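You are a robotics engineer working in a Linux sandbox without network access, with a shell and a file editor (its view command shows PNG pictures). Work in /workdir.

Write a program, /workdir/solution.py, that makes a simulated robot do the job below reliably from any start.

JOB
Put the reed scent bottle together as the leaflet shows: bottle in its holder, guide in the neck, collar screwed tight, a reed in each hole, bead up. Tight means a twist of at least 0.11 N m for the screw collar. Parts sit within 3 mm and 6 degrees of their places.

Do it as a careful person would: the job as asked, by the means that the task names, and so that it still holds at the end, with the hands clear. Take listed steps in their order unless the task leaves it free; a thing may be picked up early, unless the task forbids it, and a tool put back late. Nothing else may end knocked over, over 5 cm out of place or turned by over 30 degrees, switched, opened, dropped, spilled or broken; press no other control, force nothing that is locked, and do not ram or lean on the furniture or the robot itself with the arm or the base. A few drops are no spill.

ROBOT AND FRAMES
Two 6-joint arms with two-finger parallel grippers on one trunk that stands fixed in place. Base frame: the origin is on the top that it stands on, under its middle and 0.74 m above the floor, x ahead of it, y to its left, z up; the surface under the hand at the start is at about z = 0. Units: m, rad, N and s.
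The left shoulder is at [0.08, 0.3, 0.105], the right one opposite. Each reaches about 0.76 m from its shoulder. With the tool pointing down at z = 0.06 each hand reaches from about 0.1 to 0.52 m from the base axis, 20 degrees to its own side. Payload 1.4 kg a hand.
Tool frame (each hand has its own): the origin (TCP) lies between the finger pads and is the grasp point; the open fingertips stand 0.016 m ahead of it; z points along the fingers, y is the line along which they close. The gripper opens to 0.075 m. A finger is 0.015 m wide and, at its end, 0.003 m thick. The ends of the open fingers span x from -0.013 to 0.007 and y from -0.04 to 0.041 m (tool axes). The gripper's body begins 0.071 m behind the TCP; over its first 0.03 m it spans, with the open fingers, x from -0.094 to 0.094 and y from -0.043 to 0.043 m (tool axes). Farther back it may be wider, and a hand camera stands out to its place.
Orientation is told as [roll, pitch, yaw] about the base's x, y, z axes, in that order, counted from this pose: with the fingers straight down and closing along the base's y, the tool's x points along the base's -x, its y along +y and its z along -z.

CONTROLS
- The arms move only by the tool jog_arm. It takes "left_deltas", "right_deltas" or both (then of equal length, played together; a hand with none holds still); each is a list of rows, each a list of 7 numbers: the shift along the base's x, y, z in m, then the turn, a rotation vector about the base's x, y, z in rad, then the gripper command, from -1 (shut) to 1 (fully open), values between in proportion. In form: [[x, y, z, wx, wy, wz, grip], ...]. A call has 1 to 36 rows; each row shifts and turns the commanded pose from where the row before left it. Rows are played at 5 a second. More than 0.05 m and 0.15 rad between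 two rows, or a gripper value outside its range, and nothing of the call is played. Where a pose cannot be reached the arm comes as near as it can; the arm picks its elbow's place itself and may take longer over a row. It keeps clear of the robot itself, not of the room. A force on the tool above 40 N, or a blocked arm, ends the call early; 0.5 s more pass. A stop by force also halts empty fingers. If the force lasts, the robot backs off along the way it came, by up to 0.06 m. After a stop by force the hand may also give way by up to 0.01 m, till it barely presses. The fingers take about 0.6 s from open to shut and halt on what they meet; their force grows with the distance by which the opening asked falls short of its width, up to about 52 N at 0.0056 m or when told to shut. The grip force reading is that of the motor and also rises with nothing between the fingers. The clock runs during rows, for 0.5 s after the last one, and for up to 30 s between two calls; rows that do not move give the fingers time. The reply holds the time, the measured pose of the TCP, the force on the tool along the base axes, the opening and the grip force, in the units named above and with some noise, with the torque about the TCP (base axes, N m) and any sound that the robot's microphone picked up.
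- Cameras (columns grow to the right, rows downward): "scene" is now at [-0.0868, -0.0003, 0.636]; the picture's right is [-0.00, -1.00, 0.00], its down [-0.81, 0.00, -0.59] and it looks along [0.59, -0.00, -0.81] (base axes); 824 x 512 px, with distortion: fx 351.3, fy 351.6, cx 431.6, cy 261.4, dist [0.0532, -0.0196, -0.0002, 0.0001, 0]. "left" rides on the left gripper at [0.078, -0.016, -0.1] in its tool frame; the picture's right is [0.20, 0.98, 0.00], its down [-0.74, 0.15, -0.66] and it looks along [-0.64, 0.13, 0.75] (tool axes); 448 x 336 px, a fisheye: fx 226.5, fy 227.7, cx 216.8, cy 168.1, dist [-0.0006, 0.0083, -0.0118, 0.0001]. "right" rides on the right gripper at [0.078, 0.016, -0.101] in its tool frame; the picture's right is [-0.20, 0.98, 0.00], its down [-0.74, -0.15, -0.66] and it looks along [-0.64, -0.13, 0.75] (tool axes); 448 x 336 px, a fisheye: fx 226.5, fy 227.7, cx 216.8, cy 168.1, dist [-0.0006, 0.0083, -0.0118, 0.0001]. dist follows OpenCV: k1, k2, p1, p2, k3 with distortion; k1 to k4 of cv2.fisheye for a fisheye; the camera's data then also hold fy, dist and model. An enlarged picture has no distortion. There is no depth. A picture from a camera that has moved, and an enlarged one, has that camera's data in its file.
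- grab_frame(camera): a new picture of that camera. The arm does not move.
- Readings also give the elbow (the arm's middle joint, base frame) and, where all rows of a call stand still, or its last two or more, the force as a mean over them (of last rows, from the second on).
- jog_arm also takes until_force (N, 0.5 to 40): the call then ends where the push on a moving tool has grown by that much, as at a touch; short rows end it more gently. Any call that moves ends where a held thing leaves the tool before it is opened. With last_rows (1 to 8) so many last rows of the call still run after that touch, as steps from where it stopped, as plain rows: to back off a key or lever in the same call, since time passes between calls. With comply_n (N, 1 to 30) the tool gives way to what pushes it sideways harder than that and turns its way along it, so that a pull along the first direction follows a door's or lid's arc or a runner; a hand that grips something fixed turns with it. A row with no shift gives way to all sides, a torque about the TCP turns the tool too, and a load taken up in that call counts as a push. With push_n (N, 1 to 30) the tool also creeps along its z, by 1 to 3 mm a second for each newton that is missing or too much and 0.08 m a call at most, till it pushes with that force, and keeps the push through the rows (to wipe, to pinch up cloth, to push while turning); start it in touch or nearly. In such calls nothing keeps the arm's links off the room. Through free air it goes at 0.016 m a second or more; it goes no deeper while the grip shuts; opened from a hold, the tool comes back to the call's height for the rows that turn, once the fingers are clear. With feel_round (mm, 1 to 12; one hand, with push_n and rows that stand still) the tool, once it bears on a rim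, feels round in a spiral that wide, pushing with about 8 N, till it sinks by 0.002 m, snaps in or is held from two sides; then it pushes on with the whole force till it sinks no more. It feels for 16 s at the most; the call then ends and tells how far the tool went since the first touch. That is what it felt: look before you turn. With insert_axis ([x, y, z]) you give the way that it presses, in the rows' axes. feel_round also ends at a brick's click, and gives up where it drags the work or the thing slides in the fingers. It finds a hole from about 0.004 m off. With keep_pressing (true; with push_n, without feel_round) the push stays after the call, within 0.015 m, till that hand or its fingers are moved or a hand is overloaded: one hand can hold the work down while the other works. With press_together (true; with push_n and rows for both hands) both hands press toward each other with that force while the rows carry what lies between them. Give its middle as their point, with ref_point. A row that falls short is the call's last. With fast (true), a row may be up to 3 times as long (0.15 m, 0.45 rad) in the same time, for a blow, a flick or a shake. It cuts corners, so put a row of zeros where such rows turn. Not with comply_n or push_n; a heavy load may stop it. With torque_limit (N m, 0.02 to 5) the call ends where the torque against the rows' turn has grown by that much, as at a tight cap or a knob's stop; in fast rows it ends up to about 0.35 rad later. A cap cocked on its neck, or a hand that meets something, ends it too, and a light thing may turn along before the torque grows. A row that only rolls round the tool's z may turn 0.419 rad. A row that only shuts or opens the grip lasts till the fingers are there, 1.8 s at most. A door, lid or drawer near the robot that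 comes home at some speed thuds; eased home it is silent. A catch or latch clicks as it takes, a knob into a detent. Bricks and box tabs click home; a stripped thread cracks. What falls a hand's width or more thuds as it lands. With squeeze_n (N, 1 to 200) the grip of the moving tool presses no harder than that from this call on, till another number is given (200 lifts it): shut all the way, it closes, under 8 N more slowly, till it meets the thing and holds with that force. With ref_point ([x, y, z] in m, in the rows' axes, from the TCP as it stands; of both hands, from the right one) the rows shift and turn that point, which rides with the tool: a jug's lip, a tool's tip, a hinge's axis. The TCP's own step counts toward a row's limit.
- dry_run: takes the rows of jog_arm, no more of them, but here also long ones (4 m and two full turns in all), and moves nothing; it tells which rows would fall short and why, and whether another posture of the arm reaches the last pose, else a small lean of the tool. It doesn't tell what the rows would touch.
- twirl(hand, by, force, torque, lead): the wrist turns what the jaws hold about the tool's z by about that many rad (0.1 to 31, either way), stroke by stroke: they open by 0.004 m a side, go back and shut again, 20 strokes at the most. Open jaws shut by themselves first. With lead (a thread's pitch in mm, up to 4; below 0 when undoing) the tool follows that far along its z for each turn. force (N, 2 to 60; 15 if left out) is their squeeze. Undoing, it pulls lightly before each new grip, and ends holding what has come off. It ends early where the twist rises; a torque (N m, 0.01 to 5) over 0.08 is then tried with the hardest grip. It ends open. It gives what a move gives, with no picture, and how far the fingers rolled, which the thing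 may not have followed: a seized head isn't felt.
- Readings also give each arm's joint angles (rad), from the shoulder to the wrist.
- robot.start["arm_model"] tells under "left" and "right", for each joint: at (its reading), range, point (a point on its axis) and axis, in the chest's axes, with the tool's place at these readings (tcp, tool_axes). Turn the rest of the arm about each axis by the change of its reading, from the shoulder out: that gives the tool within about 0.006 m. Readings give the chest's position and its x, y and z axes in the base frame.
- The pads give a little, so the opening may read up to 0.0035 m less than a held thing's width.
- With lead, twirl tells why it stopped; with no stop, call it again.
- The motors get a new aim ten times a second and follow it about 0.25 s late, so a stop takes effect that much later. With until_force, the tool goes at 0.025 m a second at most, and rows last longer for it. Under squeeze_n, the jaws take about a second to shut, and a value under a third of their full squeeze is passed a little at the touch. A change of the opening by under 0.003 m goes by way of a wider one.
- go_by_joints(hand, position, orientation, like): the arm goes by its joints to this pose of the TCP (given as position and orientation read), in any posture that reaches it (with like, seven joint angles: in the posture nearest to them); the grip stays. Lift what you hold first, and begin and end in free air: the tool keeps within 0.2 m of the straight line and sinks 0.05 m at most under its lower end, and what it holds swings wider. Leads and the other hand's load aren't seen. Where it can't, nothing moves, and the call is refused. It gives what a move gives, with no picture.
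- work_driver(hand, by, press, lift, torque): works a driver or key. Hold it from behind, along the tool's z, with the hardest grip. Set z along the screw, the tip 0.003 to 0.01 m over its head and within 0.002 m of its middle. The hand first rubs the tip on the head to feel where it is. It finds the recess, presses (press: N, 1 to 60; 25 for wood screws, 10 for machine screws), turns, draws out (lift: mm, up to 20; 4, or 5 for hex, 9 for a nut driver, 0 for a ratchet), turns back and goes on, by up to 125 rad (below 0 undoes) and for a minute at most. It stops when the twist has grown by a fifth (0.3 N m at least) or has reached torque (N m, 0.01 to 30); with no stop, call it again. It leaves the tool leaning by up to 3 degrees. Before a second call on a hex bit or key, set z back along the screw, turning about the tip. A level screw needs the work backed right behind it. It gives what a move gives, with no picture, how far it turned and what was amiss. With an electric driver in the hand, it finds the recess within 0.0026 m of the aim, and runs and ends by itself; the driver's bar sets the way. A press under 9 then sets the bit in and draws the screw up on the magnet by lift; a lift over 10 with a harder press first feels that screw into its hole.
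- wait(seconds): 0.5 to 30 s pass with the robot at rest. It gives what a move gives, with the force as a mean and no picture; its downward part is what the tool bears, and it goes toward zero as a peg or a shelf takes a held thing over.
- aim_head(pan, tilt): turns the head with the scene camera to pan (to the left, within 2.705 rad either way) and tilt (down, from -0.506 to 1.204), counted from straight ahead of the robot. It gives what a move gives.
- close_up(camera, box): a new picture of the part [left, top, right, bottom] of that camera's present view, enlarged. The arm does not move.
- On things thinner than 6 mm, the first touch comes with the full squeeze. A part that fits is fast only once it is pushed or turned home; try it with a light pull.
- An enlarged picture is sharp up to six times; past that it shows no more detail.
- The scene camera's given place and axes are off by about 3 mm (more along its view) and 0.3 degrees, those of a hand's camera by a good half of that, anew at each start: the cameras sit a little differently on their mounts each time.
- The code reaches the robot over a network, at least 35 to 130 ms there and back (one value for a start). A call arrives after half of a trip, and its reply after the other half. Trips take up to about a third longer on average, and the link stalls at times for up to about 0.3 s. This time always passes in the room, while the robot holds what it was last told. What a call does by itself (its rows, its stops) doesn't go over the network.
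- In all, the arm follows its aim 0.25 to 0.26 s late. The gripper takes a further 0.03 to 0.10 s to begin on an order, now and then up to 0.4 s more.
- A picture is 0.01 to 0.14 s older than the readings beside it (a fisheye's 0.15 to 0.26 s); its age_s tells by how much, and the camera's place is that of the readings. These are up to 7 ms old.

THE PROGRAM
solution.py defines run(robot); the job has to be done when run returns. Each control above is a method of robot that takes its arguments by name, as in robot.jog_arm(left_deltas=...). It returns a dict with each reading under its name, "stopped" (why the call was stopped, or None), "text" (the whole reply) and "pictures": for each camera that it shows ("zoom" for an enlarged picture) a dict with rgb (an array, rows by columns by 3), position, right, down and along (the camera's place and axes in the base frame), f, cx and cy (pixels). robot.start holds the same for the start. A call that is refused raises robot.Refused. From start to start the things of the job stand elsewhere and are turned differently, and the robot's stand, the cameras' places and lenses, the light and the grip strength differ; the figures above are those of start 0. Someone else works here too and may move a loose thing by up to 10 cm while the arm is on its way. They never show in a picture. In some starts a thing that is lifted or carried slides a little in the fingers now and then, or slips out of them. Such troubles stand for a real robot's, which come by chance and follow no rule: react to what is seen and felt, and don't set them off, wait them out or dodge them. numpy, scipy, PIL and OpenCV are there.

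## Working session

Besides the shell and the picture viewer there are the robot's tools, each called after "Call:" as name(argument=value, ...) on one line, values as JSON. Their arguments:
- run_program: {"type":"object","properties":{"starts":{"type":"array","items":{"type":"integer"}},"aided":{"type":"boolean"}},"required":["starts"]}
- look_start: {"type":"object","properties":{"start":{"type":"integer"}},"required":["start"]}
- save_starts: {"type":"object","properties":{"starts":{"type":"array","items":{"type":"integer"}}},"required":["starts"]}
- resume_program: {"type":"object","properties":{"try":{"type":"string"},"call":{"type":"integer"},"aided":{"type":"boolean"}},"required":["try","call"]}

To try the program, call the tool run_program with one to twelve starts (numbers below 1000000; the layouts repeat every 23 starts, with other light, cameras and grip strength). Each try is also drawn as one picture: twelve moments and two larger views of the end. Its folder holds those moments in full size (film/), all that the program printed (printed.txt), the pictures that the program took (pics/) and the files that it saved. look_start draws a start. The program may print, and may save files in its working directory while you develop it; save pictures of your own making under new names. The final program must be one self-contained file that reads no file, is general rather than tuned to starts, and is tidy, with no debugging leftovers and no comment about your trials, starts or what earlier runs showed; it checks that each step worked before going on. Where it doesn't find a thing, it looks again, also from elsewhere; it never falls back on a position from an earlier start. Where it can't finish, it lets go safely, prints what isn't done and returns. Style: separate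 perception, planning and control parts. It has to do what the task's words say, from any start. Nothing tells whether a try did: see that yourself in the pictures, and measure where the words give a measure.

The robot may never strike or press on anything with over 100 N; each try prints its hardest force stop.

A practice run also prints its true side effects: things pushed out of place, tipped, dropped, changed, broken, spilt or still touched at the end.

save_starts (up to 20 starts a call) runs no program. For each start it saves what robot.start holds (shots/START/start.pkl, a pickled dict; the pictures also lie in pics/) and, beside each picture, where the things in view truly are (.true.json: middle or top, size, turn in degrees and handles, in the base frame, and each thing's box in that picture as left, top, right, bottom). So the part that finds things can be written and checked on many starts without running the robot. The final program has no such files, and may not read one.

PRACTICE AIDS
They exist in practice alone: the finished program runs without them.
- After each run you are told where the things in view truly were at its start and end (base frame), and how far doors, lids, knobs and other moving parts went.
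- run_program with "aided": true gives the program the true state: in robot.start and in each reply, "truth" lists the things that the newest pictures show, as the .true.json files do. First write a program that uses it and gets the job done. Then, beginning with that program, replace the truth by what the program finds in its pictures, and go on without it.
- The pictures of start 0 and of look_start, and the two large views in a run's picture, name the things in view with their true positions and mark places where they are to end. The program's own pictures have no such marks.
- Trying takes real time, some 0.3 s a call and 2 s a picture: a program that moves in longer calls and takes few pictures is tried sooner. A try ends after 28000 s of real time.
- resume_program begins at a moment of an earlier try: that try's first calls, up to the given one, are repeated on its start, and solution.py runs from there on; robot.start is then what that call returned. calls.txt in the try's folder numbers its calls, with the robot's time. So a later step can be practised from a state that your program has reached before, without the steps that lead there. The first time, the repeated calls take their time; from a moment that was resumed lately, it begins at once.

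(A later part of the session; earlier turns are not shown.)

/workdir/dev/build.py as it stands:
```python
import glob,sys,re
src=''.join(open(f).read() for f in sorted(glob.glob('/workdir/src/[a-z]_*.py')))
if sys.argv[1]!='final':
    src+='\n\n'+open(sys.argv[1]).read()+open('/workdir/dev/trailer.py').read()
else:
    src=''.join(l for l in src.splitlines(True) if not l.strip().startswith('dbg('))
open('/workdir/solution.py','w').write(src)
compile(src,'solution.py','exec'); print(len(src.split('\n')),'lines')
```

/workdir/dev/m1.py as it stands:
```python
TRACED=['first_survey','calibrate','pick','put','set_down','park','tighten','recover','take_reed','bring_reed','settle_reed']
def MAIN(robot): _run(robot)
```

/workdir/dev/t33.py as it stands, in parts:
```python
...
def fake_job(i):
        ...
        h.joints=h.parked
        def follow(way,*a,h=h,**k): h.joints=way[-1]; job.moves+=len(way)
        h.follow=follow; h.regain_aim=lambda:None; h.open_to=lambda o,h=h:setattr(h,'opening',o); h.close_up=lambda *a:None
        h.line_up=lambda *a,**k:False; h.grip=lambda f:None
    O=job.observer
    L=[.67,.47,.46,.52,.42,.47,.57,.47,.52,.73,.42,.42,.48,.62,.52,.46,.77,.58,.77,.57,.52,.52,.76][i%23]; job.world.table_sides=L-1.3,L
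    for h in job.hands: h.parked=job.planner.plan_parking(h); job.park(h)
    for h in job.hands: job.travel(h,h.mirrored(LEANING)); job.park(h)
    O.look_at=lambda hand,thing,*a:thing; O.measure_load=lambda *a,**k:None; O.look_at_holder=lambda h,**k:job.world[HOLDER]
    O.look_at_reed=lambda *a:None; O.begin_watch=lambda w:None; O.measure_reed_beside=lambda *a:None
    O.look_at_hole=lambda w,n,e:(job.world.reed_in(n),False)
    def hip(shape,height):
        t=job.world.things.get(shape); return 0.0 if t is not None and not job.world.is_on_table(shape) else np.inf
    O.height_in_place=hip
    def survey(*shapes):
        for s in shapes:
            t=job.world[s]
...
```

```bash
cd /workdir; cat src/d_control.py; cat dev/trailer.py; cat dev/par.sh; cat dev/t51.py; cat dev/t47.py
```

```text
# =============================================================================
# Control
# =============================================================================

class Hand:
    """One arm with its gripper and its camera.

    Friction holds each joint anywhere within a band round its aim. A moving joint is therefore aimed
    past its goal by half that band, and afterwards at the band's middle, where it stays put while
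    other joints move. Every move scatters the joints that take part, so fine moves use few of them.
    """
    FRICTION = np.array([0.006, 0.017, 0.016, 0.022, 0.021, 0.012])
    SCATTER = 0.002
    SHOULDER = np.eye(6)[1]
    ROWS = 36

    def __init__(self, robot, side):
        self.robot, self.side = robot, side
        self.model = ArmModel(1 if side == 'left' else -1)
        self.camera = Camera(robot, side)
        self._read(robot.start)
        self.aim, self.aim_is_known = self.joints, False
        self.bias, self.friction = np.zeros(6), self.FRICTION.copy()
        self.stuck = np.zeros(6)    # how many times in a row each joint has not followed
        self.command = 1.0
        self.load = None            # the held thing, in the tool's frame
        self.other = None           # the other hand
        self.parked = self.mirrored([0, *PARKED[1:]])

        self.model.mount = self.camera.lens.pose = inv(self.model.read_tool(self.joints)) @ self.camera.lens.pose
        self.model.learn_mount(self.camera.lens, self.opening)

    def _read(self, reply):
        turn = Rotation.from_euler('xyz', reply[f'{self.side}_orientation']).as_matrix() @ DOWN
        self.joints = self.model.read_joints(pose(reply[f'{self.side}_position'], turn))
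        self.opening, self.torque = reply[f'{self.side}_grip_width'], reply[f'{self.side}_wrist_torque']
        return reply

    @property
    def tool(self):
        return self.model.tool(self.joints)

    @property
    def held(self):
        return self.load.moved(self.tool)

    @property
    def fingertip(self):
        """The lowest point of the fingers, midway between them."""
        balls = np.array(self.parts()[-4::2])
        lowest = balls[:, (balls[..., 2] - balls[..., 3]).mean(0).argmin()].mean(0)
        return lowest[:3] - lowest[3] * Z

    def parts(self):
        return self.model.parts(self.joints, self.opening)

    def mirrored(self, posture):
        """This arm's form of a posture of the left arm."""
        return np.where(ArmModel.UNLOADED, self.model.sign, 1) * posture

    @property
    def is_parked(self):
        return np.abs(self.joints - self.parked).max() < 0.1

    def close_up(self, points, margin):
        self.camera.lens.pose = self.model.camera(self.joints)
        self.camera.correction = self.camera.lens.pose @ inv(self.model.read_tool(self.joints) @ self.model.mount)
        return self.camera.close_up(points, margin).hide(self.parts()[-4:])

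    def _jog(self, rows, **options):
        for first in range(0, len(rows), self.ROWS):
            chunk = [[*map(float, row), float(self.command)] for row in rows[first:first + self.ROWS]]
            reply = self._read(self.robot.jog_arm(**{f'{self.side}_deltas': chunk}, **options))
            why = reply['stopped'] or ''
            if why:
                self.lose_aim()
            if self.load and ('left the tool' in why or self.opening < PART_OF[self.load.shape].slimmest):
                lost, self.load = self.load, None
                raise Trouble(f'the {lost.shape.name} has slipped out of the fingers')
            if why:
                raise Trouble(f'the {self.side} arm {why}')

    def lose_aim(self):
        """Notes that the robot has set the arm's aim by itself."""
        self.aim, self.aim_is_known = self.joints + self.bias, False

    def regain_aim(self):
        """In free air, sets the arm's aim to where it stands."""
        if self.aim_is_known:
            return
        tool, sign, aim = self.model.read_tool(self.joints), self.model.sign, self.joints
        like = [-sign * aim[0], aim[1], 0, aim[2], aim[3], sign * aim[4] + np.pi / 2, sign * aim[5]]
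        try:
            self._read(self.robot.go_by_joints(
                hand=self.side, position=tool[:3, 3].tolist(), like=[float(angle) for angle in like],
                orientation=Rotation.from_matrix(tool[:3, :3] @ DOWN).as_euler('xyz').tolist()))
        except self.robot.Refused:
            return
        self.aim, self.aim_is_known = aim, True

    def _aim_at(self, aims):
        aims = np.clip(aims, LOW + 0.003, HIGH - 0.003)
        tools, rows = self.model.read_tool(np.vstack([self.aim, aims])), []
        for start, end in zip(tools, tools[1:]):
            twist = twist_between(start, end, start[:3, 3])
            count = 1 + int(max(np.linalg.norm(twist[:3]) / 0.048, np.linalg.norm(twist[3:]) / 0.145))
            rows += [twist / count] * count
        self.aim = aims[-1]
        self._jog(rows)

    def _drive(self, postures, touching=False, rest=2):
        """Plays one row for each posture. Moves in free air also teach the joints' bias and friction."""
        aims, at, before, bearing = [], self.joints, self.joints, np.zeros(6)
        for posture in postures:
            moves = np.abs(posture - at) > 0.001
            bearing, at = np.where(moves, np.sign(posture - at), bearing), np.where(moves, posture, at)
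            aims.append(np.where(bearing, at + self.bias + bearing * (self.friction + 0.002 * self.stuck), self.aim))
        self._aim_at(aims + aims[-1:] * rest + [np.where(bearing, at + self.bias, self.aim)])
        if self.aim_is_known and np.abs(at - self.joints).max() > 0.12:
            self.lose_aim()
            raise Trouble(f'the {self.side} arm fell short of its goal')
        if self.aim_is_known and not touching:
            stuck = (self.joints - before) * bearing < 0.25 * np.minimum(np.abs(at - before), 0.01)
            miss = np.clip(at - self.joints + 0.002 * bearing * self.stuck, -0.02, 0.02) * np.abs(bearing)
            scatter = np.clip(miss, -0.005, 0.005)
            self.stuck = np.where(bearing, stuck * np.minimum(self.stuck + 1, 2), self.stuck)
            self.bias = np.clip(self.bias + 0.2 * scatter + 0.6 * (miss - scatter), -0.05, 0.05)
            self.friction = np.clip(self.friction + 0.15 * scatter * bearing, 0.4 * self.FRICTION, 1.8 * self.FRICTION)

    def follow(self, way, speed=0.16, touching=False, rest=2):
        """Moves through a list of postures, starting and ending gently."""
        way = np.array([self.joints, *way])
        places = self.model.read_tool(way)[:, :3, 3]
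        lengths = np.maximum(np.linalg.norm(np.diff(places, axis=0), axis=1), 0.3 * np.abs(np.diff(way, axis=0)).max(1))
        along = np.r_[0, np.cumsum(lengths + 1e-9)]
        time = np.linspace(0, 1, 3 + int(6 * along[-1] / speed))[1:]
        share = time - 0.7 * np.sin(2 * np.pi * time) / (2 * np.pi) * np.abs(2 * time - 1)
        self._drive(np.array([np.interp(share * along[-1], along, angles) for angles in way.T]).T, touching, rest)

    def line(self, tool):
        """The postures that take the tool straight to a pose."""
        start = self.tool
        twist = twist_between(start, tool, start[:3, 3])
        count = 1 + int(max(np.linalg.norm(twist[:3]) / 0.012, np.linalg.norm(twist[3:]) / 0.08))
        way = [self.model.joints_for(twisted(start, twist * k / count, start[:3, 3])) for k in range(1, count + 1)]
        if any(posture is None for posture in way):
            raise Trouble(f'the {self.side} arm cannot reach that far')
        return way

    def glide(self, tool, speed=0.06, touching=False):
        self.follow(self.line(tool), speed, touching)

    def swing(self, tool, centre, turn, shift=np.zeros(3), touching=False):
        """Turns the tool from a pose about an upright axis, as a screw turns."""
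        count = 1 + int(abs(turn) / 0.1)
        way = [self.model.joints_for(twisted(tool, np.r_[shift, turn * Z] * k / count, centre)) for k in range(1, count + 1)]
        if any(posture is None for posture in way):
            raise Trouble(f'the {self.side} arm cannot turn that far')
        self.follow(way, 0.2 if touching else 0.25, touching)

    def dipped(self, joints, point, height):
        """The posture at which the shoulder alone has brought a point of the tool's frame to a height."""
        for _ in range(3):
            place = apply(self.model.tool(joints), point)
            lever = (place - self.model.base) @ heading(joints[0]) - JOINT_PLACES[1, 0]
            if lever < 0.08:
                raise Trouble(f'the work is too near the {self.side} shoulder')
            joints = joints + (place[2] - height) / lever * self.SHOULDER
        return joints

    def dip(self, point, height, tries=1):
        """Lowers a point of the tool's frame to a height by the shoulder alone, aiming lower where it stays short."""
        aim = height
        for _ in range(tries):
            self.follow([self.dipped(self.joints, point, aim)], 0.025, touching=True)
            shortfall = apply(self.tool, point)[2] - height
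            if shortfall < 0.002:
                break
            aim -= shortfall

    def line_up(self, tool, point, tolerance, hover=0.0, tries=8):
        """Nudges the arm till the tool has a pose, or hovers so that a dip will give it that pose.

        The tolerance is a twist about a point of the tool's frame. Tells whether any nudge was needed.
        """
        height = apply(tool, point)[2]

        def miss_at(joints):
            there = self.model.tool(self.dipped(joints, point, height) if hover else joints)
            miss = twist_between(there, tool, apply(there, point))
            miss[2] = height + hover - apply(self.model.tool(joints), point)[2]
            return miss / tolerance

        def cost(step):
            return np.square(miss - slopes @ step).sum() + np.square(self.SCATTER * slopes[:, step != 0]).sum()

        for count in range(tries):
            miss = miss_at(self.joints)
            if np.abs(miss).max() < (1 + 0.1 * (count - 1) if count else 1.3):
                return count > 0
            slopes = np.array([miss - miss_at(self.joints + step) for step in 1e-4 * np.eye(6)]).T / 1e-4
            steps = [chosen * np.linalg.lstsq(slopes * chosen, miss, rcond=None)[0]
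                     for chosen in map(np.array, itertools.product((1, 0), repeat=6)) if chosen.any()]
            self._drive(np.linspace(self.joints, self.joints + min(steps, key=cost), 3)[1:], rest=1)
        return True

    def rise(self):
        """Goes straight up and back, which needs no knowledge of the table."""
        tool, axis = self.tool, np.cross(heading(self.joints[0]), Z)
        way = [self.model.read_joints(twisted(tool, np.r_[0.04 * k * Z, 0.24 * k * axis], tool[:3, 3])) for k in range(1, 5)]
        self.follow([joints for joints in way if leeway(joints) > 0] + [np.r_[self.joints[0], PARKED[1:]]])
        self.regain_aim()

    def open_to(self, opening):
        self.command = np.clip(2 * opening / WIDEST - 1, -1, 1)
        self._jog([np.zeros(6)])

    def grip(self, force):
        self.command = -1.0
        self._jog([np.zeros(6)] * 2, squeeze_n=force)


# ---- development only ----
import pickle, time, sys, traceback, os
np.set_printoptions(precision=1, suppress=True, linewidth=200)
_S = dict(n=0, calls=0, clock=0.0, truth={}, job=None)
class _Robot:
    def __init__(s, r): s.r = r; s.start = r.start; s.Refused = r.Refused
    def __getattr__(s, name):
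        f = getattr(s.r, name)
        def g(**k):
            _S['calls'] += 1
            t = time.time(); r = f(**k); _S['wall'] = _S.get('wall', 0) + time.time() - t
            _S['clock'] = r.get('clock', _S['clock']); _S['last'] = r
            if 'truth' in r: _S['truth'] = r['truth']
            snd = [l for l in r.get('text', '').split('\n') if 'sound' in l.lower() or 'hear' in l.lower()]
            if r.get('stopped') or snd: _log(name, 'STOPPED', r.get('stopped'), snd)
            return r
        return g
def _log(*a):
    with open('log.txt', 'a') as f: print('[%d %.0fs]' % (_S['calls'], _S['clock']), *a, file=f)
import builtins
def print(*a, **k):
    builtins.print(*a, **k)
    if 'file' not in k: _log(*a)
    if str(a[0]).startswith('Trouble'): _truth()
def dbg(*a):
    print(*a) if str(a[0]).startswith('Trouble') else _log(*a)
def _truth():
    T = _S['truth']; T = T.get('things', []) if isinstance(T, dict) else T
    _log('   truth', *['%s %s %s %s;' % (t['name'].split()[-1], t['centre'], t.get('yaw'), t.get('tilt', '')) for t in T])
def _overlay(v, edges, scale=1.0):
    im = np.ascontiguousarray((255 * (v.rgb[..., ::-1] / 255.) ** .8).astype(np.uint8))
    if scale != 1: im = cv2.resize(im, None, fx=scale, fy=scale, interpolation=cv2.INTER_CUBIC)
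    if len(edges.points):
        for p, ok in zip(v.project(edges.points), matches(v, edges)):
            cv2.circle(im, tuple(np.int32(((p + .5) * scale - .5) * 16)), 16, (0, 255, 0) if ok else (0, 0, 255), -1, cv2.LINE_AA, 4)
    return im
_fit_things = fit_things
def fit_things(views, things, prior, others=(), search=True):
    fit = _fit_things(views, things, prior, others, search)
    caller = sys._getframe(1).f_code.co_name
    if caller in ('<listcomp>', 'fit_any_yaw') and not np.all(views[0].dist == 0): return fit
    if caller == 'guide_in' and fit.quality > .85:
        _log('  guide q %.2f' % fit.quality, fit.twist * 1000); return fit
    _S['n'] += 1; os.makedirs('dbg', exist_ok=True); name = 'dbg/%03d_%s_%s' % (_S['n'], things[0].shape.name, caller.strip('<>'))
    moved = [Thing(t.shape, fit.moved(t.pose)) for t in things]
    for k, v in enumerate(views): cv2.imwrite(name + '_%d.jpg' % k, _overlay(v, edges_in_view(v, moved, others), 1.0 if v.size[0] > 500 else 1.3))
    light = [dict(rgb=v.rgb, pose=v.pose, focal=v.focal, centre=v.centre, dist=v.dist, fisheye=v.fisheye, table=v.table, hidden=np.packbits(v.hidden)) for v in views]
    pickle.dump((light, [(t.shape.name, t.pose) for t in things], prior, [(t.shape.name, t.pose) for t in others]), open(name + '.pkl', 'wb'))
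    _log('  fit', name[4:], 'q %.2f n %d' % (fit.quality, fit.found), fit.twist * 1000, 'sd', np.sqrt(np.diag(fit.covariance)) * 1000)
    return fit
_line_up = Hand.line_up
def _line_up2(self, tool, point, tolerance, hover=0.0, tries=8):
    def m():
        T = self.model.tool(self.dipped(self.joints, point, apply(tool, point)[2]) if hover else self.joints); return twist_between(T, tool, apply(T, point)) * 1000
    c = _S['calls']; m0 = m(); r = _line_up(self, tool, point, tolerance, hover, tries)
    _log('  line_up', _S['calls'] - c, 'calls', m0, '->', m()); return r
Hand.line_up = _line_up2
_drive = Hand._drive
def _drive2(self, postures, touching=False, rest=2):
    q0 = self.joints; _drive(self, postures, touching, rest)
    with open('moves.txt', 'a') as f: print(_S['calls'], self.side, int(touching), len(postures), 'want', (postures[-1] - q0) * 1000, 'miss', (postures[-1] - self.joints) * 1000, 'bias', self.bias * 1000, 'fr', self.friction * 1000, 'F', _S['last'][self.side + '_ft_force'], file=f)
Hand._drive = _drive2
def _trace(cls, name):
    f = getattr(cls, name)
    def g(self, *a, **k):
        _log(name, *[getattr(getattr(x, 'shape', None), 'name', getattr(x, 'side', '')) for x in a]); return f(self, *a, **k)
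    setattr(cls, name, g)
for _n in TRACED: _trace(Job, _n)
_grip = Hand.grip
def _grip2(self, force): _grip(self, force); _log('  grip width %.1f force %s' % (self.opening * 1000, _S['last'][self.side + '_gripper_force']))
Hand.grip = _grip2
def _holders(job): return [job.observer, job.observer.head, *job.hands] + [h.camera for h in job.hands]
def checkpoint(job, name):
    robot = job.observer.robot; job.troubles = None
    for o in _holders(job): o.robot = None
    class P(pickle.Pickler):
        def persistent_id(s, o):
            if isinstance(o, type) and globals().get(o.__name__) is o and o.__module__ == __name__: return o.__name__
            if isinstance(o, (Shape, Part)):
                for k, v in globals().items():
                    if v is o: return k
    P(open('state_%s.pkl' % name, 'wb')).dump(job)
    for o in _holders(job): o.robot = robot
    job.troubles = Trouble, robot.Refused
    _log('CHECKPOINT', name)
def restore(path, robot):
    class U(pickle.Unpickler):
        def persistent_load(s, k): return globals()[k]
    job = U(open(path, 'rb')).load()
    for o in _holders(job): o.robot = robot
    job.troubles = Trouble, robot.Refused
    return job
_prepare = Job.prepare_reeds
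def _prepare2(self): _prepare(self); checkpoint(self, 'tight')
Job.prepare_reeds = _prepare2
_recover = Job.recover
def _recover2(self):
    _S['rec'] = _S.get('rec', 0) + 1
    if _S['rec'] < 4: checkpoint(self, 'rec%d' % _S['rec'])
    _recover(self)
Job.recover = _recover2
_report = Job.report
def _report2(self):
    if GUIDE in self.world.things: self.observer.from_head(self.world[GUIDE].hull, .1)
    _truth(); _report(self)
Job.report = _report2
_run = run
def run(robot):
    t0 = time.time(); robot = _Robot(robot)
    try: MAIN(robot)
    except Exception: traceback.print_exc(file=sys.stdout)
    _log('end; wall %.0f s, of it in calls %.0f s' % (time.time() - t0, _S.get('wall', 0)))
def _light(v): return dict(rgb=v.rgb, pose=v.pose, focal=v.focal, centre=v.centre, dist=v.dist, fisheye=v.fisheye, table=v.table, hidden=np.packbits(v.hidden))
_fit_stem = fit_stem
def fit_stem(views, reed, prior, others, earlier=(None, None), pivot=BEAD_MIDDLE, tip_shows=False):
    fit = _fit_stem(views, reed, prior, others, earlier, pivot, tip_shows)
    _S['n'] += 1; os.makedirs('dbg', exist_ok=True); name = 'dbg/%03d_stem_%s' % (_S['n'], sys._getframe(1).f_code.co_name)
    moved = Thing(REED, fit.moved(reed.pose))
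    for k, v in enumerate(views): cv2.imwrite(name + '_%d.jpg' % k, _overlay(v, edges_in_view(v, [moved], others)[::2], 1.0 if v.size[0] > 500 else 1.3))
    pickle.dump(([_light(v) for v in views], [(reed.shape.name, reed.pose)], prior, [(t.shape.name, t.pose) for t in others]), open(name + '.pkl', 'wb'))
    _log('  stem', name[4:], 'q %.2f n %d' % (fit.quality, fit.found), fit.twist * 1000, 'sd', np.sqrt(np.diag(fit.covariance)) * 1000, 'tip', (moved.position - reed.position) * 1000)
    return fit
#!/bin/bash
# par.sh script args... : splits the args over two processes
s=$1; shift; a=(); b=(); k=0
for x in "$@"; do if (( k++ % 2 )); then b+=($x); else a+=($x); fi; done
export OMP_NUM_THREADS=1 OPENBLAS_NUM_THREADS=1
python3 $s "${a[@]}" > /tmp/a.txt 2>&1 & sleep 2; python3 $s "${b[@]}" > /tmp/b.txt 2>&1; wait; sort -s -n -k1,1 /tmp/a.txt /tmp/b.txt
from lib import *
import re,collections
rows=collections.defaultdict(list)
for f in sorted(glob.glob('/workdir/runs/0*_start*/log.txt')):
    s=int(re.search(r'start(\d+)',f).group(1)); run=int(re.search(r'runs/(\d+)',f).group(1))
    if not int(sys.argv[1])<=run<=int(sys.argv[2]): continue
    stage=''
    for l in open(f):
        m=re.search(r'\] (pick|put|tighten|take_reed|bring_reed|calibrate|settle_reed|first_survey|recover)',l)
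        if m: stage=m.group(1)
        m=re.search(r'(fit|stem) (\d+)_(\w+) q ([\d.]+)',l)
        if m and 'any_yaw' not in m.group(3) and 'askew' not in m.group(3): rows[m.group(3),stage].append((float(m.group(4)),run,s,m.group(2)))
for k,v in sorted(rows.items()):
    v=sorted(v); print(k,len(v),np.percentile([x[0] for x in v],[5,20,50]),' '.join('%.2f:%d/%d/%s'%x for x in v[:5]))
from lib import *
import re,collections
rows=collections.defaultdict(list)
for f in sorted(glob.glob('/workdir/runs/0[23]*_start*/log.txt')):
    s=int(re.search(r'start(\d+)',f).group(1)); 
    if int(re.search(r'runs/(\d+)',f).group(1))<26: continue
    T=truth_of(s%23)
    for l in open(f):
        if 'Trouble' in l or ' pick ' in l: break
        m=re.search(r'find (\w+) (lies)? ?\[(.*?)\] q ([\d.]+)',l)
        if m:
            name=[k for k,v in NAMES.items() if v.name==m.group(1)][0]
            p=np.array(m.group(3).split(),float)/1000
            if name not in T: continue
            c=np.array(T[name]['centre']); ok=np.linalg.norm((p-c)[:2])<.012 and abs(p[2]-c[2])<.006
            rows[m.group(1),ok].append((float(m.group(4)),s))
for k,v in sorted(rows.items()):
    v=sorted(set(v)); print(k,len(v), v[:8] if k[1] else v[-8:])
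```

```bash
cd /workdir/dev; python3 - <<'E'
s=open('t33.py').read()
s=s.replace("O.look_at=lambda hand,thing,*a:thing;","O.look_at_fixture=lambda *a,**k:None; O.look_at_part=lambda *a,**k:None;")
open('t33.py','w').write(s)
E
cd /workdir; python3 dev/build.py dev/m1.py; cd dev; time ./par.sh t33.py $(seq 0 22)
```

```text
2731 lines
0 31s 242 bl0.15 gl0.30 cl0.30 rr0.90  -0.2 0.5 rr0.90  -0.1 0.5 rr0.90  -0.1 0.5 rr0.90  -0.1 0.5 rr0.90  -0.1 0.5
1 25s 231 br0.15 gr0.15 cr0.30 rr0.75  -0.0 0.9 rr0.90  0.01 0.9 rr0.75  0.05 0.9 rr0.75  0.07 0.9 rr0.75  0.09 0.9 !32 
2 25s 235 br0.00 gr0.15 cr0.30 rr0.75  -0.0 0.4 rr0.75  -0.0 0.4 rr0.75  0.01 0.4 rr0.75  0.06 0.4 rr0.75  0.07 0.4
3 26s 240 br0.00 gr0.15 cr0.15 rr0.75  0.01 0.6 rr0.75  0.03 0.6 rl0.90  0.00 1.9 rl1.05  0.06 1.6 rl1.20  0.10 1.6
4 28s 232 br0.00 gr0.15 cr0.15 rr0.90  0.08 1.0 rr0.90  0.09 1.0 rr0.90  0.14 1.0 rr0.90  0.14 1.0 !32 !28  rr0.90  0.18 1.0
5 39s 242 br0.30 gr0.15 cr0.15 rr0.90  -0.2 0.6 rr0.90  -0.1 0.6 rr0.90  -0.1 0.6 rr0.90  -0.1 0.6 rr0.90  -0.1 0.6 !32 
6 30s 246 bl0.30 gr0.30 cl0.45 rr0.90  -0.2 0.5 rr0.90  -0.1 0.5 rr0.90  -0.1 0.5 rr0.90  -0.1 0.5 rr0.90  -0.1 0.5 !32 
7 23s 240 bl0.80 gr0.15 cr0.30 rr0.90  -0.1 1.0 rr0.90  -0.0 1.0 rr0.90  -0.0 1.0 rr0.90  -0.0 1.0 rr0.90  0.00 1.0
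8 32s 238 br0.15 gr0.30 cr0.45 rr0.90  -0.2 0.7 rr0.90  -0.2 0.7 rr0.90  -0.1 0.7 rr0.90  -0.1 0.7 rr0.90  -0.1 0.7
9 19s 237 bl0.00 gl0.15 cl0.15 rr0.90 !32 !28   -0.2 0.2 rr0.90  -0.2 0.2 rr0.90  -0.2 0.2 rr0.90  -0.2 0.2 rr0.90  -0.1 0.2
10 30s 235 br0.30 gr0.15 cr0.15 rr0.75  -0.0 1.0 rr0.75  -0.0 1.0 rr0.75  0.02 1.0 rr0.90  0.06 1.0 rr0.90  0.07 1.0
11 35s 240 br0.15 gr0.15 cr0.15 rr0.90  -0.0 1.6 rr0.90  -0.0 1.6 rr0.90  0.00 1.6 rr0.90  0.03 1.6 rr0.90  0.05 1.6
12 39s 244 br0.00 gr0.15 cr0.15 rr0.90  -0.1 0.6 rr0.90  -0.1 0.6 rr0.90  -0.1 0.6 rr0.90  -0.1 0.6 rr0.90  -0.1 0.6 !32 
13 56s 242 bl0.15 gr0.30 !32  cr0.30 rr0.90  -0.0 0.4 rr0.90  -0.0 0.4 rr0.90  -0.0 0.4 rr0.90  0.04 0.4 rr0.90  0.04 0.4
14 31s 240 br0.00 gr0.15 cr0.15 rr0.90  -0.2 0.3 rr0.90  -0.1 0.3 rr0.90  -0.1 0.3 rr0.90  -0.1 0.3 rr0.90  -0.1 0.3
15 28s 243 br0.15 gr0.30 cr0.15 rr0.90  -0.1 1.0 rr0.90  -0.0 1.0 rr0.90  -0.0 1.0 rr0.90  -0.0 1.0 !32 !28  rr0.90  0.00 1.0
16 16s 241 bl0.15 gl0.15 cl0.15 rr0.90  -0.3 0.4 rr0.90  -0.3 0.4 rr0.90  -0.2 0.4 rr0.90  -0.2 0.4 rr0.90  -0.2 0.4
17 18s 240 br0.15 gr0.30 cl0.45 rr0.90  -0.2 0.5 rr0.90  -0.2 0.5 rr0.90  -0.1 0.5 rr0.90  -0.1 0.5 rr0.90  -0.1 0.5
18 18s 238 bl0.15 gl0.15 cl0.30 rr0.90 !32 !28   -0.3 0.4 !32  rr0.90  -0.2 0.4 rr0.90  -0.2 0.4 rr0.90  -0.2 0.4 rr0.90  -0.2 0.4
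19 13s 258 br0.30 gr0.30 cr0.15 rr1.50    0.13 0.2 rr1.50    0.14 0.2 rr1.50    0.18 0.2 rr1.50    0.20 0.2 rr1.50    0.23 0.2
20 20s 240 br0.15 gr0.15 cr0.15 rr0.90  -0.2 0.3 rr0.90  -0.1 0.3 rr0.90  -0.1 0.3 rr1.05  -0.1 0.3 rr0.90  -0.1 0.3
21 23s 244 bl0.30 gr0.15 cr0.30 rr0.90  0.02 0.3 rr0.90  0.02 0.3 rr0.90  0.08 0.3 rr0.90  0.08 0.3 rr0.90  0.12 0.3
22 16s 242 bl0.15 gl0.15 cl0.30 rr0.90  -0.3 0.4 !32 !28  rr0.90  -0.3 0.4 rr0.90  -0.2 0.4 rr0.90  -0.2 0.4 rr0.90  -0.2 0.4
real	5m38.047s
user	10m45.958s
sys	0m1.357s
```

```bash
cd /workdir; sed -n 1,330p src/b_perception.py
```

```text
# =============================================================================
# Perception
# =============================================================================

class View:
    """A picture with its camera; colours are counted from those of the table."""

    def __init__(self, picture, table=None):
        self.rgb = np.asarray(picture['rgb'])
        self.size = np.array(self.rgb.shape[1::-1])
        left, _, right = np.linalg.svd(np.c_[picture['right'], picture['down'], picture['along']])
        self.pose = pose(picture['position'], left @ right)
        self.focal = np.array([picture['f'], picture.get('fy', picture['f'])])
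        self.centre = np.array([picture['cx'], picture['cy']]) - 0.5
        self.dist = np.array(picture.get('dist', np.zeros(5)), float)
        self.fisheye = picture.get('model') == 'fisheye'
        self.hidden = np.zeros(self.rgb.shape[:2], np.uint8)
        self._gradients = {}

        self.smooth = (cv2.GaussianBlur(self.rgb.astype(np.float32), (0, 0), 0.6) + 6) / 255
        red, green, blue = np.log(self.smooth).transpose(2, 0, 1)
        colours = np.dstack([np.log(255 * self.smooth.mean(2)), red - green, green - blue])
        self.table = self._table_colour(colours) if table is None else table
        colours -= self.table
        colours[..., 1:] = cv2.GaussianBlur(colours[..., 1:], (0, 0), 0.7)
        self.channels = np.dstack([colours, np.clip(colours[..., 1:], 0.0, 0.13).sum(2)])

    @staticmethod
    def _table_colour(colours):
        flat = colours[::3, ::3].reshape(-1, 3)
        flat = flat[flat[:, 0] > np.percentile(flat[:, 0], 20)]
        return np.median(flat[flat[:, 1] < np.percentile(flat[:, 1], 5) + 0.08], axis=0)

    @property
    def eye(self):
        return self.pose[:3, 3]

    def project(self, points):
        local, k = apply(inv(self.pose), points), self.dist
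        across = np.linalg.norm(local[..., :2], axis=-1, keepdims=True) + 1e-12
        if self.fisheye:
            r = np.arctan2(across, local[..., 2:])
            r = r * np.polyval([k[3], k[2], k[1], k[0], 1], r * r)
        else:
            r = across / np.maximum(local[..., 2:], 1e-3)
            r = r * np.polyval([k[1], k[0], 1], np.minimum(r * r, 2.5))
        return local[..., :2] / across * r * self.focal + self.centre

    def rays(self, pixels):
        matrix = np.array([[self.focal[0], 0, self.centre[0]], [0, self.focal[1], self.centre[1]], [0, 0, 1]])
        undistort = cv2.fisheye.undistortPoints if self.fisheye else cv2.undistortPoints
        flat = undistort(np.asarray(pixels, float).reshape(-1, 1, 2), matrix, self.dist).reshape(-1, 2)
        return unit(np.c_[flat, np.ones(len(flat))] @ self.pose[:3, :3].T)

    def at_height(self, pixels, z):
        rays = self.rays(pixels)
        return self.eye + rays * (z - self.eye[2]) / np.minimum(rays[:, 2:], -1e-3)

    def slopes(self, points):
        """Pixels moved per metre along each base axis, as an n x 2 x 3 array."""
        return np.stack([self.project(points + 1e-5 * axis) - self.project(points) for axis in (X, Y, Z)], -1) / 1e-5

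    def scale(self, point):
        return np.sqrt(np.prod(np.linalg.svd(self.slopes(point), compute_uv=False)))

    def sample(self, pixels, raw=False):
        grid = np.float32(pixels).reshape(len(pixels), -1, 2)
        values = cv2.remap(self.smooth if raw else self.channels, grid[..., 0], grid[..., 1], cv2.INTER_CUBIC,
                           borderMode=cv2.BORDER_REPLICATE)
        return values.reshape(*pixels.shape[:-1], -1)

    def gradient(self, contrast, cell):
        """The slopes along columns and rows of a mix of the channels, shrunk to cells of some pixels."""
        if (contrast, cell) not in self._gradients:
            columns, rows = self.size // cell
            mix = self.channels[:rows * cell, :columns * cell] @ np.float32(contrast)
            mix = cv2.GaussianBlur(cv2.resize(mix, (columns, rows), interpolation=cv2.INTER_AREA), (0, 0), 0.8)
            self._gradients[contrast, cell] = np.array(np.gradient(mix)[::-1])
        return self._gradients[contrast, cell]

    def hide(self, parts):
        """Marks where the picture shows the robot, given as convex groups of balls."""
        ways = np.array([[np.cos(angle), np.sin(angle)] for angle in np.arange(10) * np.pi / 5])
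        for balls in parts:
            sights = balls[:, :3] - self.eye
            balls = balls[sights @ self.pose[:3, 2] > np.maximum(balls[:, 3], 0.3 * np.linalg.norm(sights, axis=1))]
            if len(balls):
                sights = unit(balls[:, :3] - self.eye)
                right = unit(np.cross(self.pose[:3, 1], sights))
                around = np.einsum('wa,abk->bwk', ways, np.array([right, np.cross(sights, right)]))
                outline = self.project(balls[:, None, :3] + (balls[:, None, 3:] + 0.0005) * around).reshape(-1, 2)
                cv2.fillConvexPoly(self.hidden, cv2.convexHull(np.int32(outline.clip(-9000, 9000))), 1)
        return self

    def shows(self, points, others=()):
        """Which points lie in the picture, hidden neither by the robot nor by other things."""
        pixels = self.project(points)
        shown = np.all((pixels > 3) & (pixels < self.size - 4), axis=1)
        shown[shown] = self.hidden[tuple(np.int32(pixels[shown].round()).T[::-1])] == 0
        ways = unit(self.eye - points)
        for other in others:
            size = np.hypot(other.shape.reach, other.shape.height / 2)
            along = ((other.middle - points) * ways).sum(1)
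            near = shown & (np.linalg.norm(points + along[:, None] * ways - other.middle, axis=1) < size)
            depths = np.maximum(along[near, None] + np.arange(-size, size, 0.002), 0.003)
            shown[near] = other.distance(points[near, None] + depths[..., None] * ways[near, None]).min(1) > 0.0007
        return shown


class Camera:
    """Takes views with one camera; correction turns its given pose into the true one."""

    def __init__(self, robot, name):
        self.robot, self.name = robot, name
        self.lens = View(robot.start['pictures'][name])
        self.correction = np.eye(4)

    def _view(self, picture, table):
        view = View(picture, table)
        view.pose = self.correction @ view.pose
        return view

    def wide(self):
        self.lens = self._view(self.robot.grab_frame(camera=self.name)['pictures'][self.name], None)
        return self.lens

    def close_up(self, points, margin):
        """An enlarged view of some points and a margin round them."""
        pixels = self.lens.project(points)
        margin = margin * self.lens.scale(points.mean(0))
        low, high = np.maximum(pixels.min(0) - margin, 0), np.minimum(pixels.max(0) + margin, self.lens.size)
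        if np.any(high - low < 8):
            raise Trouble(f'the {self.name} camera does not face what it should show')
        reply = self.robot.close_up(camera=self.name, box=[int(value) for value in (*low, *high)])
        return self._view(reply['pictures']['zoom'], self.lens.table)


@dataclass
class Edges:
    """Points on edges, in their thing's frame, with the way along and out of each."""
    points: np.ndarray
    along: np.ndarray
    outward: np.ndarray
    contrast: np.ndarray

    def __getitem__(self, keep):
        return Edges(self.points[keep], self.along[keep], self.outward[keep], self.contrast[keep])

    @staticmethod
    def of(points, along, outward, contrast):
        return Edges(points, *(np.broadcast_to(part, (len(points), np.shape(part)[-1]))
                               for part in (along, outward, contrast)))

    @staticmethod
    def joined(parts):
        return Edges(*(np.vstack(column) for column in zip(*(vars(part).values() for part in parts))))

    def moved(self, matrix):
        turn = matrix[:3, :3].T
        return Edges(apply(matrix, self.points), self.along @ turn, self.outward @ turn, self.contrast)


def ring_edges(ring, step):
    if ring.half_x == ring.half_y == 0:
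        angles = np.linspace(0, 2 * np.pi, max(12, int(2 * np.pi * ring.radius / step)), endpoint=False)
        outward = np.array([heading(angle) for angle in angles])
        points = ring.radius * outward
    else:
        sides = [(normal, normal * (depth + ring.radius) + np.cross(Z, normal) * offset)
                 for normal, depth, half in ((X, ring.half_x, ring.half_y), (-X, ring.half_x, ring.half_y),
                                             (Y, ring.half_y, ring.half_x), (-Y, ring.half_y, ring.half_x))
                 for offset in np.arange(step / 2 - half, half, step)]
        outward, points = np.array(sides).transpose(1, 0, 2)
    return Edges.of(points + [*ring.centre, ring.z], np.cross(Z, outward), outward, ring.contrast)


def side_edges(prism, contrast, eye, step):
    """The two upright lines along which a prism's side turns away from the eye."""
    lines = []
    for turn in (1, -1):
        corners = np.array([[i * prism.half_x, j * prism.half_y, 0] for i in (1, -1) for j in (1, -1)])
        ways = (eye - corners) * [1, 1, 0]
        offsets = np.arccos(np.clip(prism.radius / np.linalg.norm(ways, axis=1), 0, 1))
        normals = np.array([heading(azimuth(way) + turn * offset) for way, offset in zip(ways, offsets)])
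        k = np.argmax((corners * normals).sum(1))
        heights = np.arange(prism.bottom + min(step, 0.002), prism.top - 0.001, step)
        lines.append(Edges.of(corners[k] + prism.radius * normals[k] + heights[:, None] * Z, Z, normals[k], contrast))
    return lines


def shape_edges(shape, eye):
    """The edges of a shape that show from a point given in its frame."""
    step = np.clip(shape.reach / 12, 0.0016, 0.012)
    depths = np.geomspace(0.0004, 2 * shape.reach + shape.height, 36)

    def is_free(points, both_ways):
        steps = np.r_[-depths, 0, depths] if both_ways else depths
        return shape.distance(points[:, None] + steps[:, None] * unit(eye - points)[:, None]).min(1) > 0

    found = []
    for prism, contrast in zip(shape.prisms, shape.outlines):
        if contrast is None:
            continue
        rims = [ring_edges(Ring(prism.radius, z, contrast, 'all', prism.half_x, prism.half_y), step)
                for z in (prism.bottom, prism.top)]
        edges = Edges.joined(rims + side_edges(prism, contrast, eye, step))
        across = unit(np.cross(edges.along, eye - edges.points))
        ahead, behind = (is_free(edges.points + sign * 0.00025 * across, True) for sign in (1, -1))
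        edges.outward = np.where(ahead[:, None], across, -across)
        found.append(edges[ahead != behind])
    for ring in shape.rings:
        edges = ring_edges(ring, step)
        way = unit(eye - edges.points)
        facing = (edges.outward * way).sum(1)
        keep = {'all': facing < 2, 'near': facing > 0.15, 'far': facing < -0.05}[ring.side] & (way[:, 2] > 0.2)
        keep &= facing < way[:, 2] if ring.sunken else is_free(edges.points + 0.0003 * (edges.outward + Z), False)
        found.append(edges[keep])
    return Edges.joined(found)


def edges_in_view(view, things, others=()):
    """The edges of some things that a view should show, in the base frame."""
    parts = []
    for thing in things:
        edges = shape_edges(thing.shape, apply(inv(thing.pose), view.eye)).moved(thing.pose)
        hiding = [other for other in (*things, *others) if other is not thing]
        parts.append(edges[view.shows(edges.points, hiding)])
    return Edges.joined(parts)


def inward_normals(view, edges):
    slopes = view.slopes(edges.points)
    normals = unit(np.einsum('nij,nj->ni', slopes, edges.along))[:, ::-1] * [1, -1]
    return normals * -np.sign(np.einsum('nij,nj,ni->n', slopes, edges.outward, normals))[:, None]


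def best_shift(view, edges, covariance):
    """The shift in the picture, likely under a 2 x 2 covariance, at which the edges match best.

    Gives it with its score and with the size in pixels of the cells that were searched.
    """
    stride = max(1, len(edges.points) // 130)
    edges = edges[::stride]
    pixels, normals = view.project(edges.points), inward_normals(view, edges)
    cell = int(np.clip(np.ptp(pixels, axis=0).max() / 70, 1, 4))
    span = int(min(3.3 * np.sqrt(np.linalg.eigvalsh(covariance).max()) / cell, 70)) + 2
    slopes = {}
    score = np.zeros((2 * span + 1, 2 * span + 1), np.float32)
    for (u, v), normal, contrast in zip(np.int32((pixels + 0.5) // cell), np.float32(normals), map(tuple, edges.contrast)):
        if contrast not in slopes:
            slopes[contrast] = np.pad(view.gradient(contrast, cell), ((0, 0), (span, span + 1), (span, span + 1)))
        if 0 <= u <= view.size[0] // cell and 0 <= v <= view.size[1] // cell:
            gu, gv = slopes[contrast][:, v:v + 2 * span + 1, u:u + 2 * span + 1]
            across, along = normal[0] * gu + normal[1] * gv, normal[1] * gu - normal[0] * gv
            score += np.clip(across - 0.7 * np.abs(along), 0, 0.06)
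    score /= 0.06 * len(pixels)
    shifts = cell * np.dstack(np.meshgrid(*[np.arange(-span, span + 1)] * 2))
    score -= 0.008 * ((shifts @ np.linalg.inv(covariance + cell ** 2 * np.eye(2))) * shifts).sum(2)
    return shifts.reshape(-1, 2)[score.argmax()], score.max(), cell


def nearest_edges(view, edges, width, raw=False):
    """For each edge point: its inward normal, and the offset and strength of the step found along it.

    A raw step is any change of the pixel values; it tells less about the thing, but places the edge without bias.
    """
    pixels, normals = view.project(edges.points), inward_normals(view, edges)
    offsets = np.arange(-width - 2, width + 2.01, 0.5)
    sideways = np.array([-1.0, 0, 1])[:, None] * (normals[:, ::-1] * [1, -1])[:, None, None]
    profile = view.sample(pixels[:, None, None] + offsets[:, None, None] * normals[:, None, None] + sideways, raw).mean(2)
    steps, offsets = profile[:, 5:] - profile[:, :-5], offsets[:-5] + 1.25
    steps = 1.5 * np.linalg.norm(steps, axis=2) if raw else np.einsum('ntc,nc->nt', steps, edges.contrast)
    inner = steps[:, 1:-1]
    peaks = np.where((inner >= steps[:, :-2]) & (inner >= steps[:, 2:]), np.maximum(inner, 0), 0)
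    k = np.argmax(np.sqrt(peaks) * np.exp(-0.5 * (offsets[1:-1] / width) ** 2), axis=1)
    rows = np.arange(len(k))
    before, peak, after = steps[rows, k], steps[rows, k + 1], steps[rows, k + 2]
    fine = np.clip(0.5 * (before - after) / np.minimum(before - 2 * peak + after, -1e-9), -1, 1)
    return normals, offsets[k + 1] + 0.5 * fine, peaks[rows, k]


@dataclass
class Fit:
    """How things have to be moved, as a twist about a centre, to match the pictures."""
    twist: np.ndarray
    centre: np.ndarray
    covariance: np.ndarray
    found: int          # edge points that matched
    quality: float      # their share of those that should show

    def moved(self, matrix):
        return twisted(matrix, self.twist, self.centre)


FEWEST_EDGES = 12
FAINTEST_EDGE = 0.035
NO_FIT = Fit(np.zeros(6), np.zeros(3), np.eye(6), 0, 0.0)


def twist_slopes(view, points, centre):
    """Pixels moved per unit of a twist about a centre, as an n x 2 x 6 array."""
    slopes = view.slopes(points)
    return np.concatenate([slopes, np.cross((points - centre)[:, None], slopes)], axis=2)


def edge_noise(view, point):
    return np.hypot(0.25, 0.0001 * view.scale(point))


def matches(view, edges):
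    """Which edge points have a step of the right kind close by; glass shows its outline less exactly."""
    middle, is_glass = edges.points.mean(0), np.all(edges.contrast == TINTED)
    tolerance = 3.3 * edge_noise(view, middle) + 0.0005 * view.scale(middle) * is_glass
    _, offsets, strengths = nearest_edges(view, edges, np.ceil(tolerance) + 1)
    return (strengths > FAINTEST_EDGE) & (np.abs(offsets) < tolerance)


def fit_edges(views, edges_of, centre, prior, search=True):
    """Moves a rigid set of edges onto those of the pictures.

    edges_of(view, step) gives the edges that show after a rigid step.
    """
    twist, cell = np.zeros(6), 1
    step_of = lambda: twisted(np.eye(4), twist, centre)
    if search:
        rows, shifts = [], []
        for view in views:
            edges = edges_of(view, step_of())
            if len(edges.points) < FEWEST_EDGES:
                return NO_FIT
```

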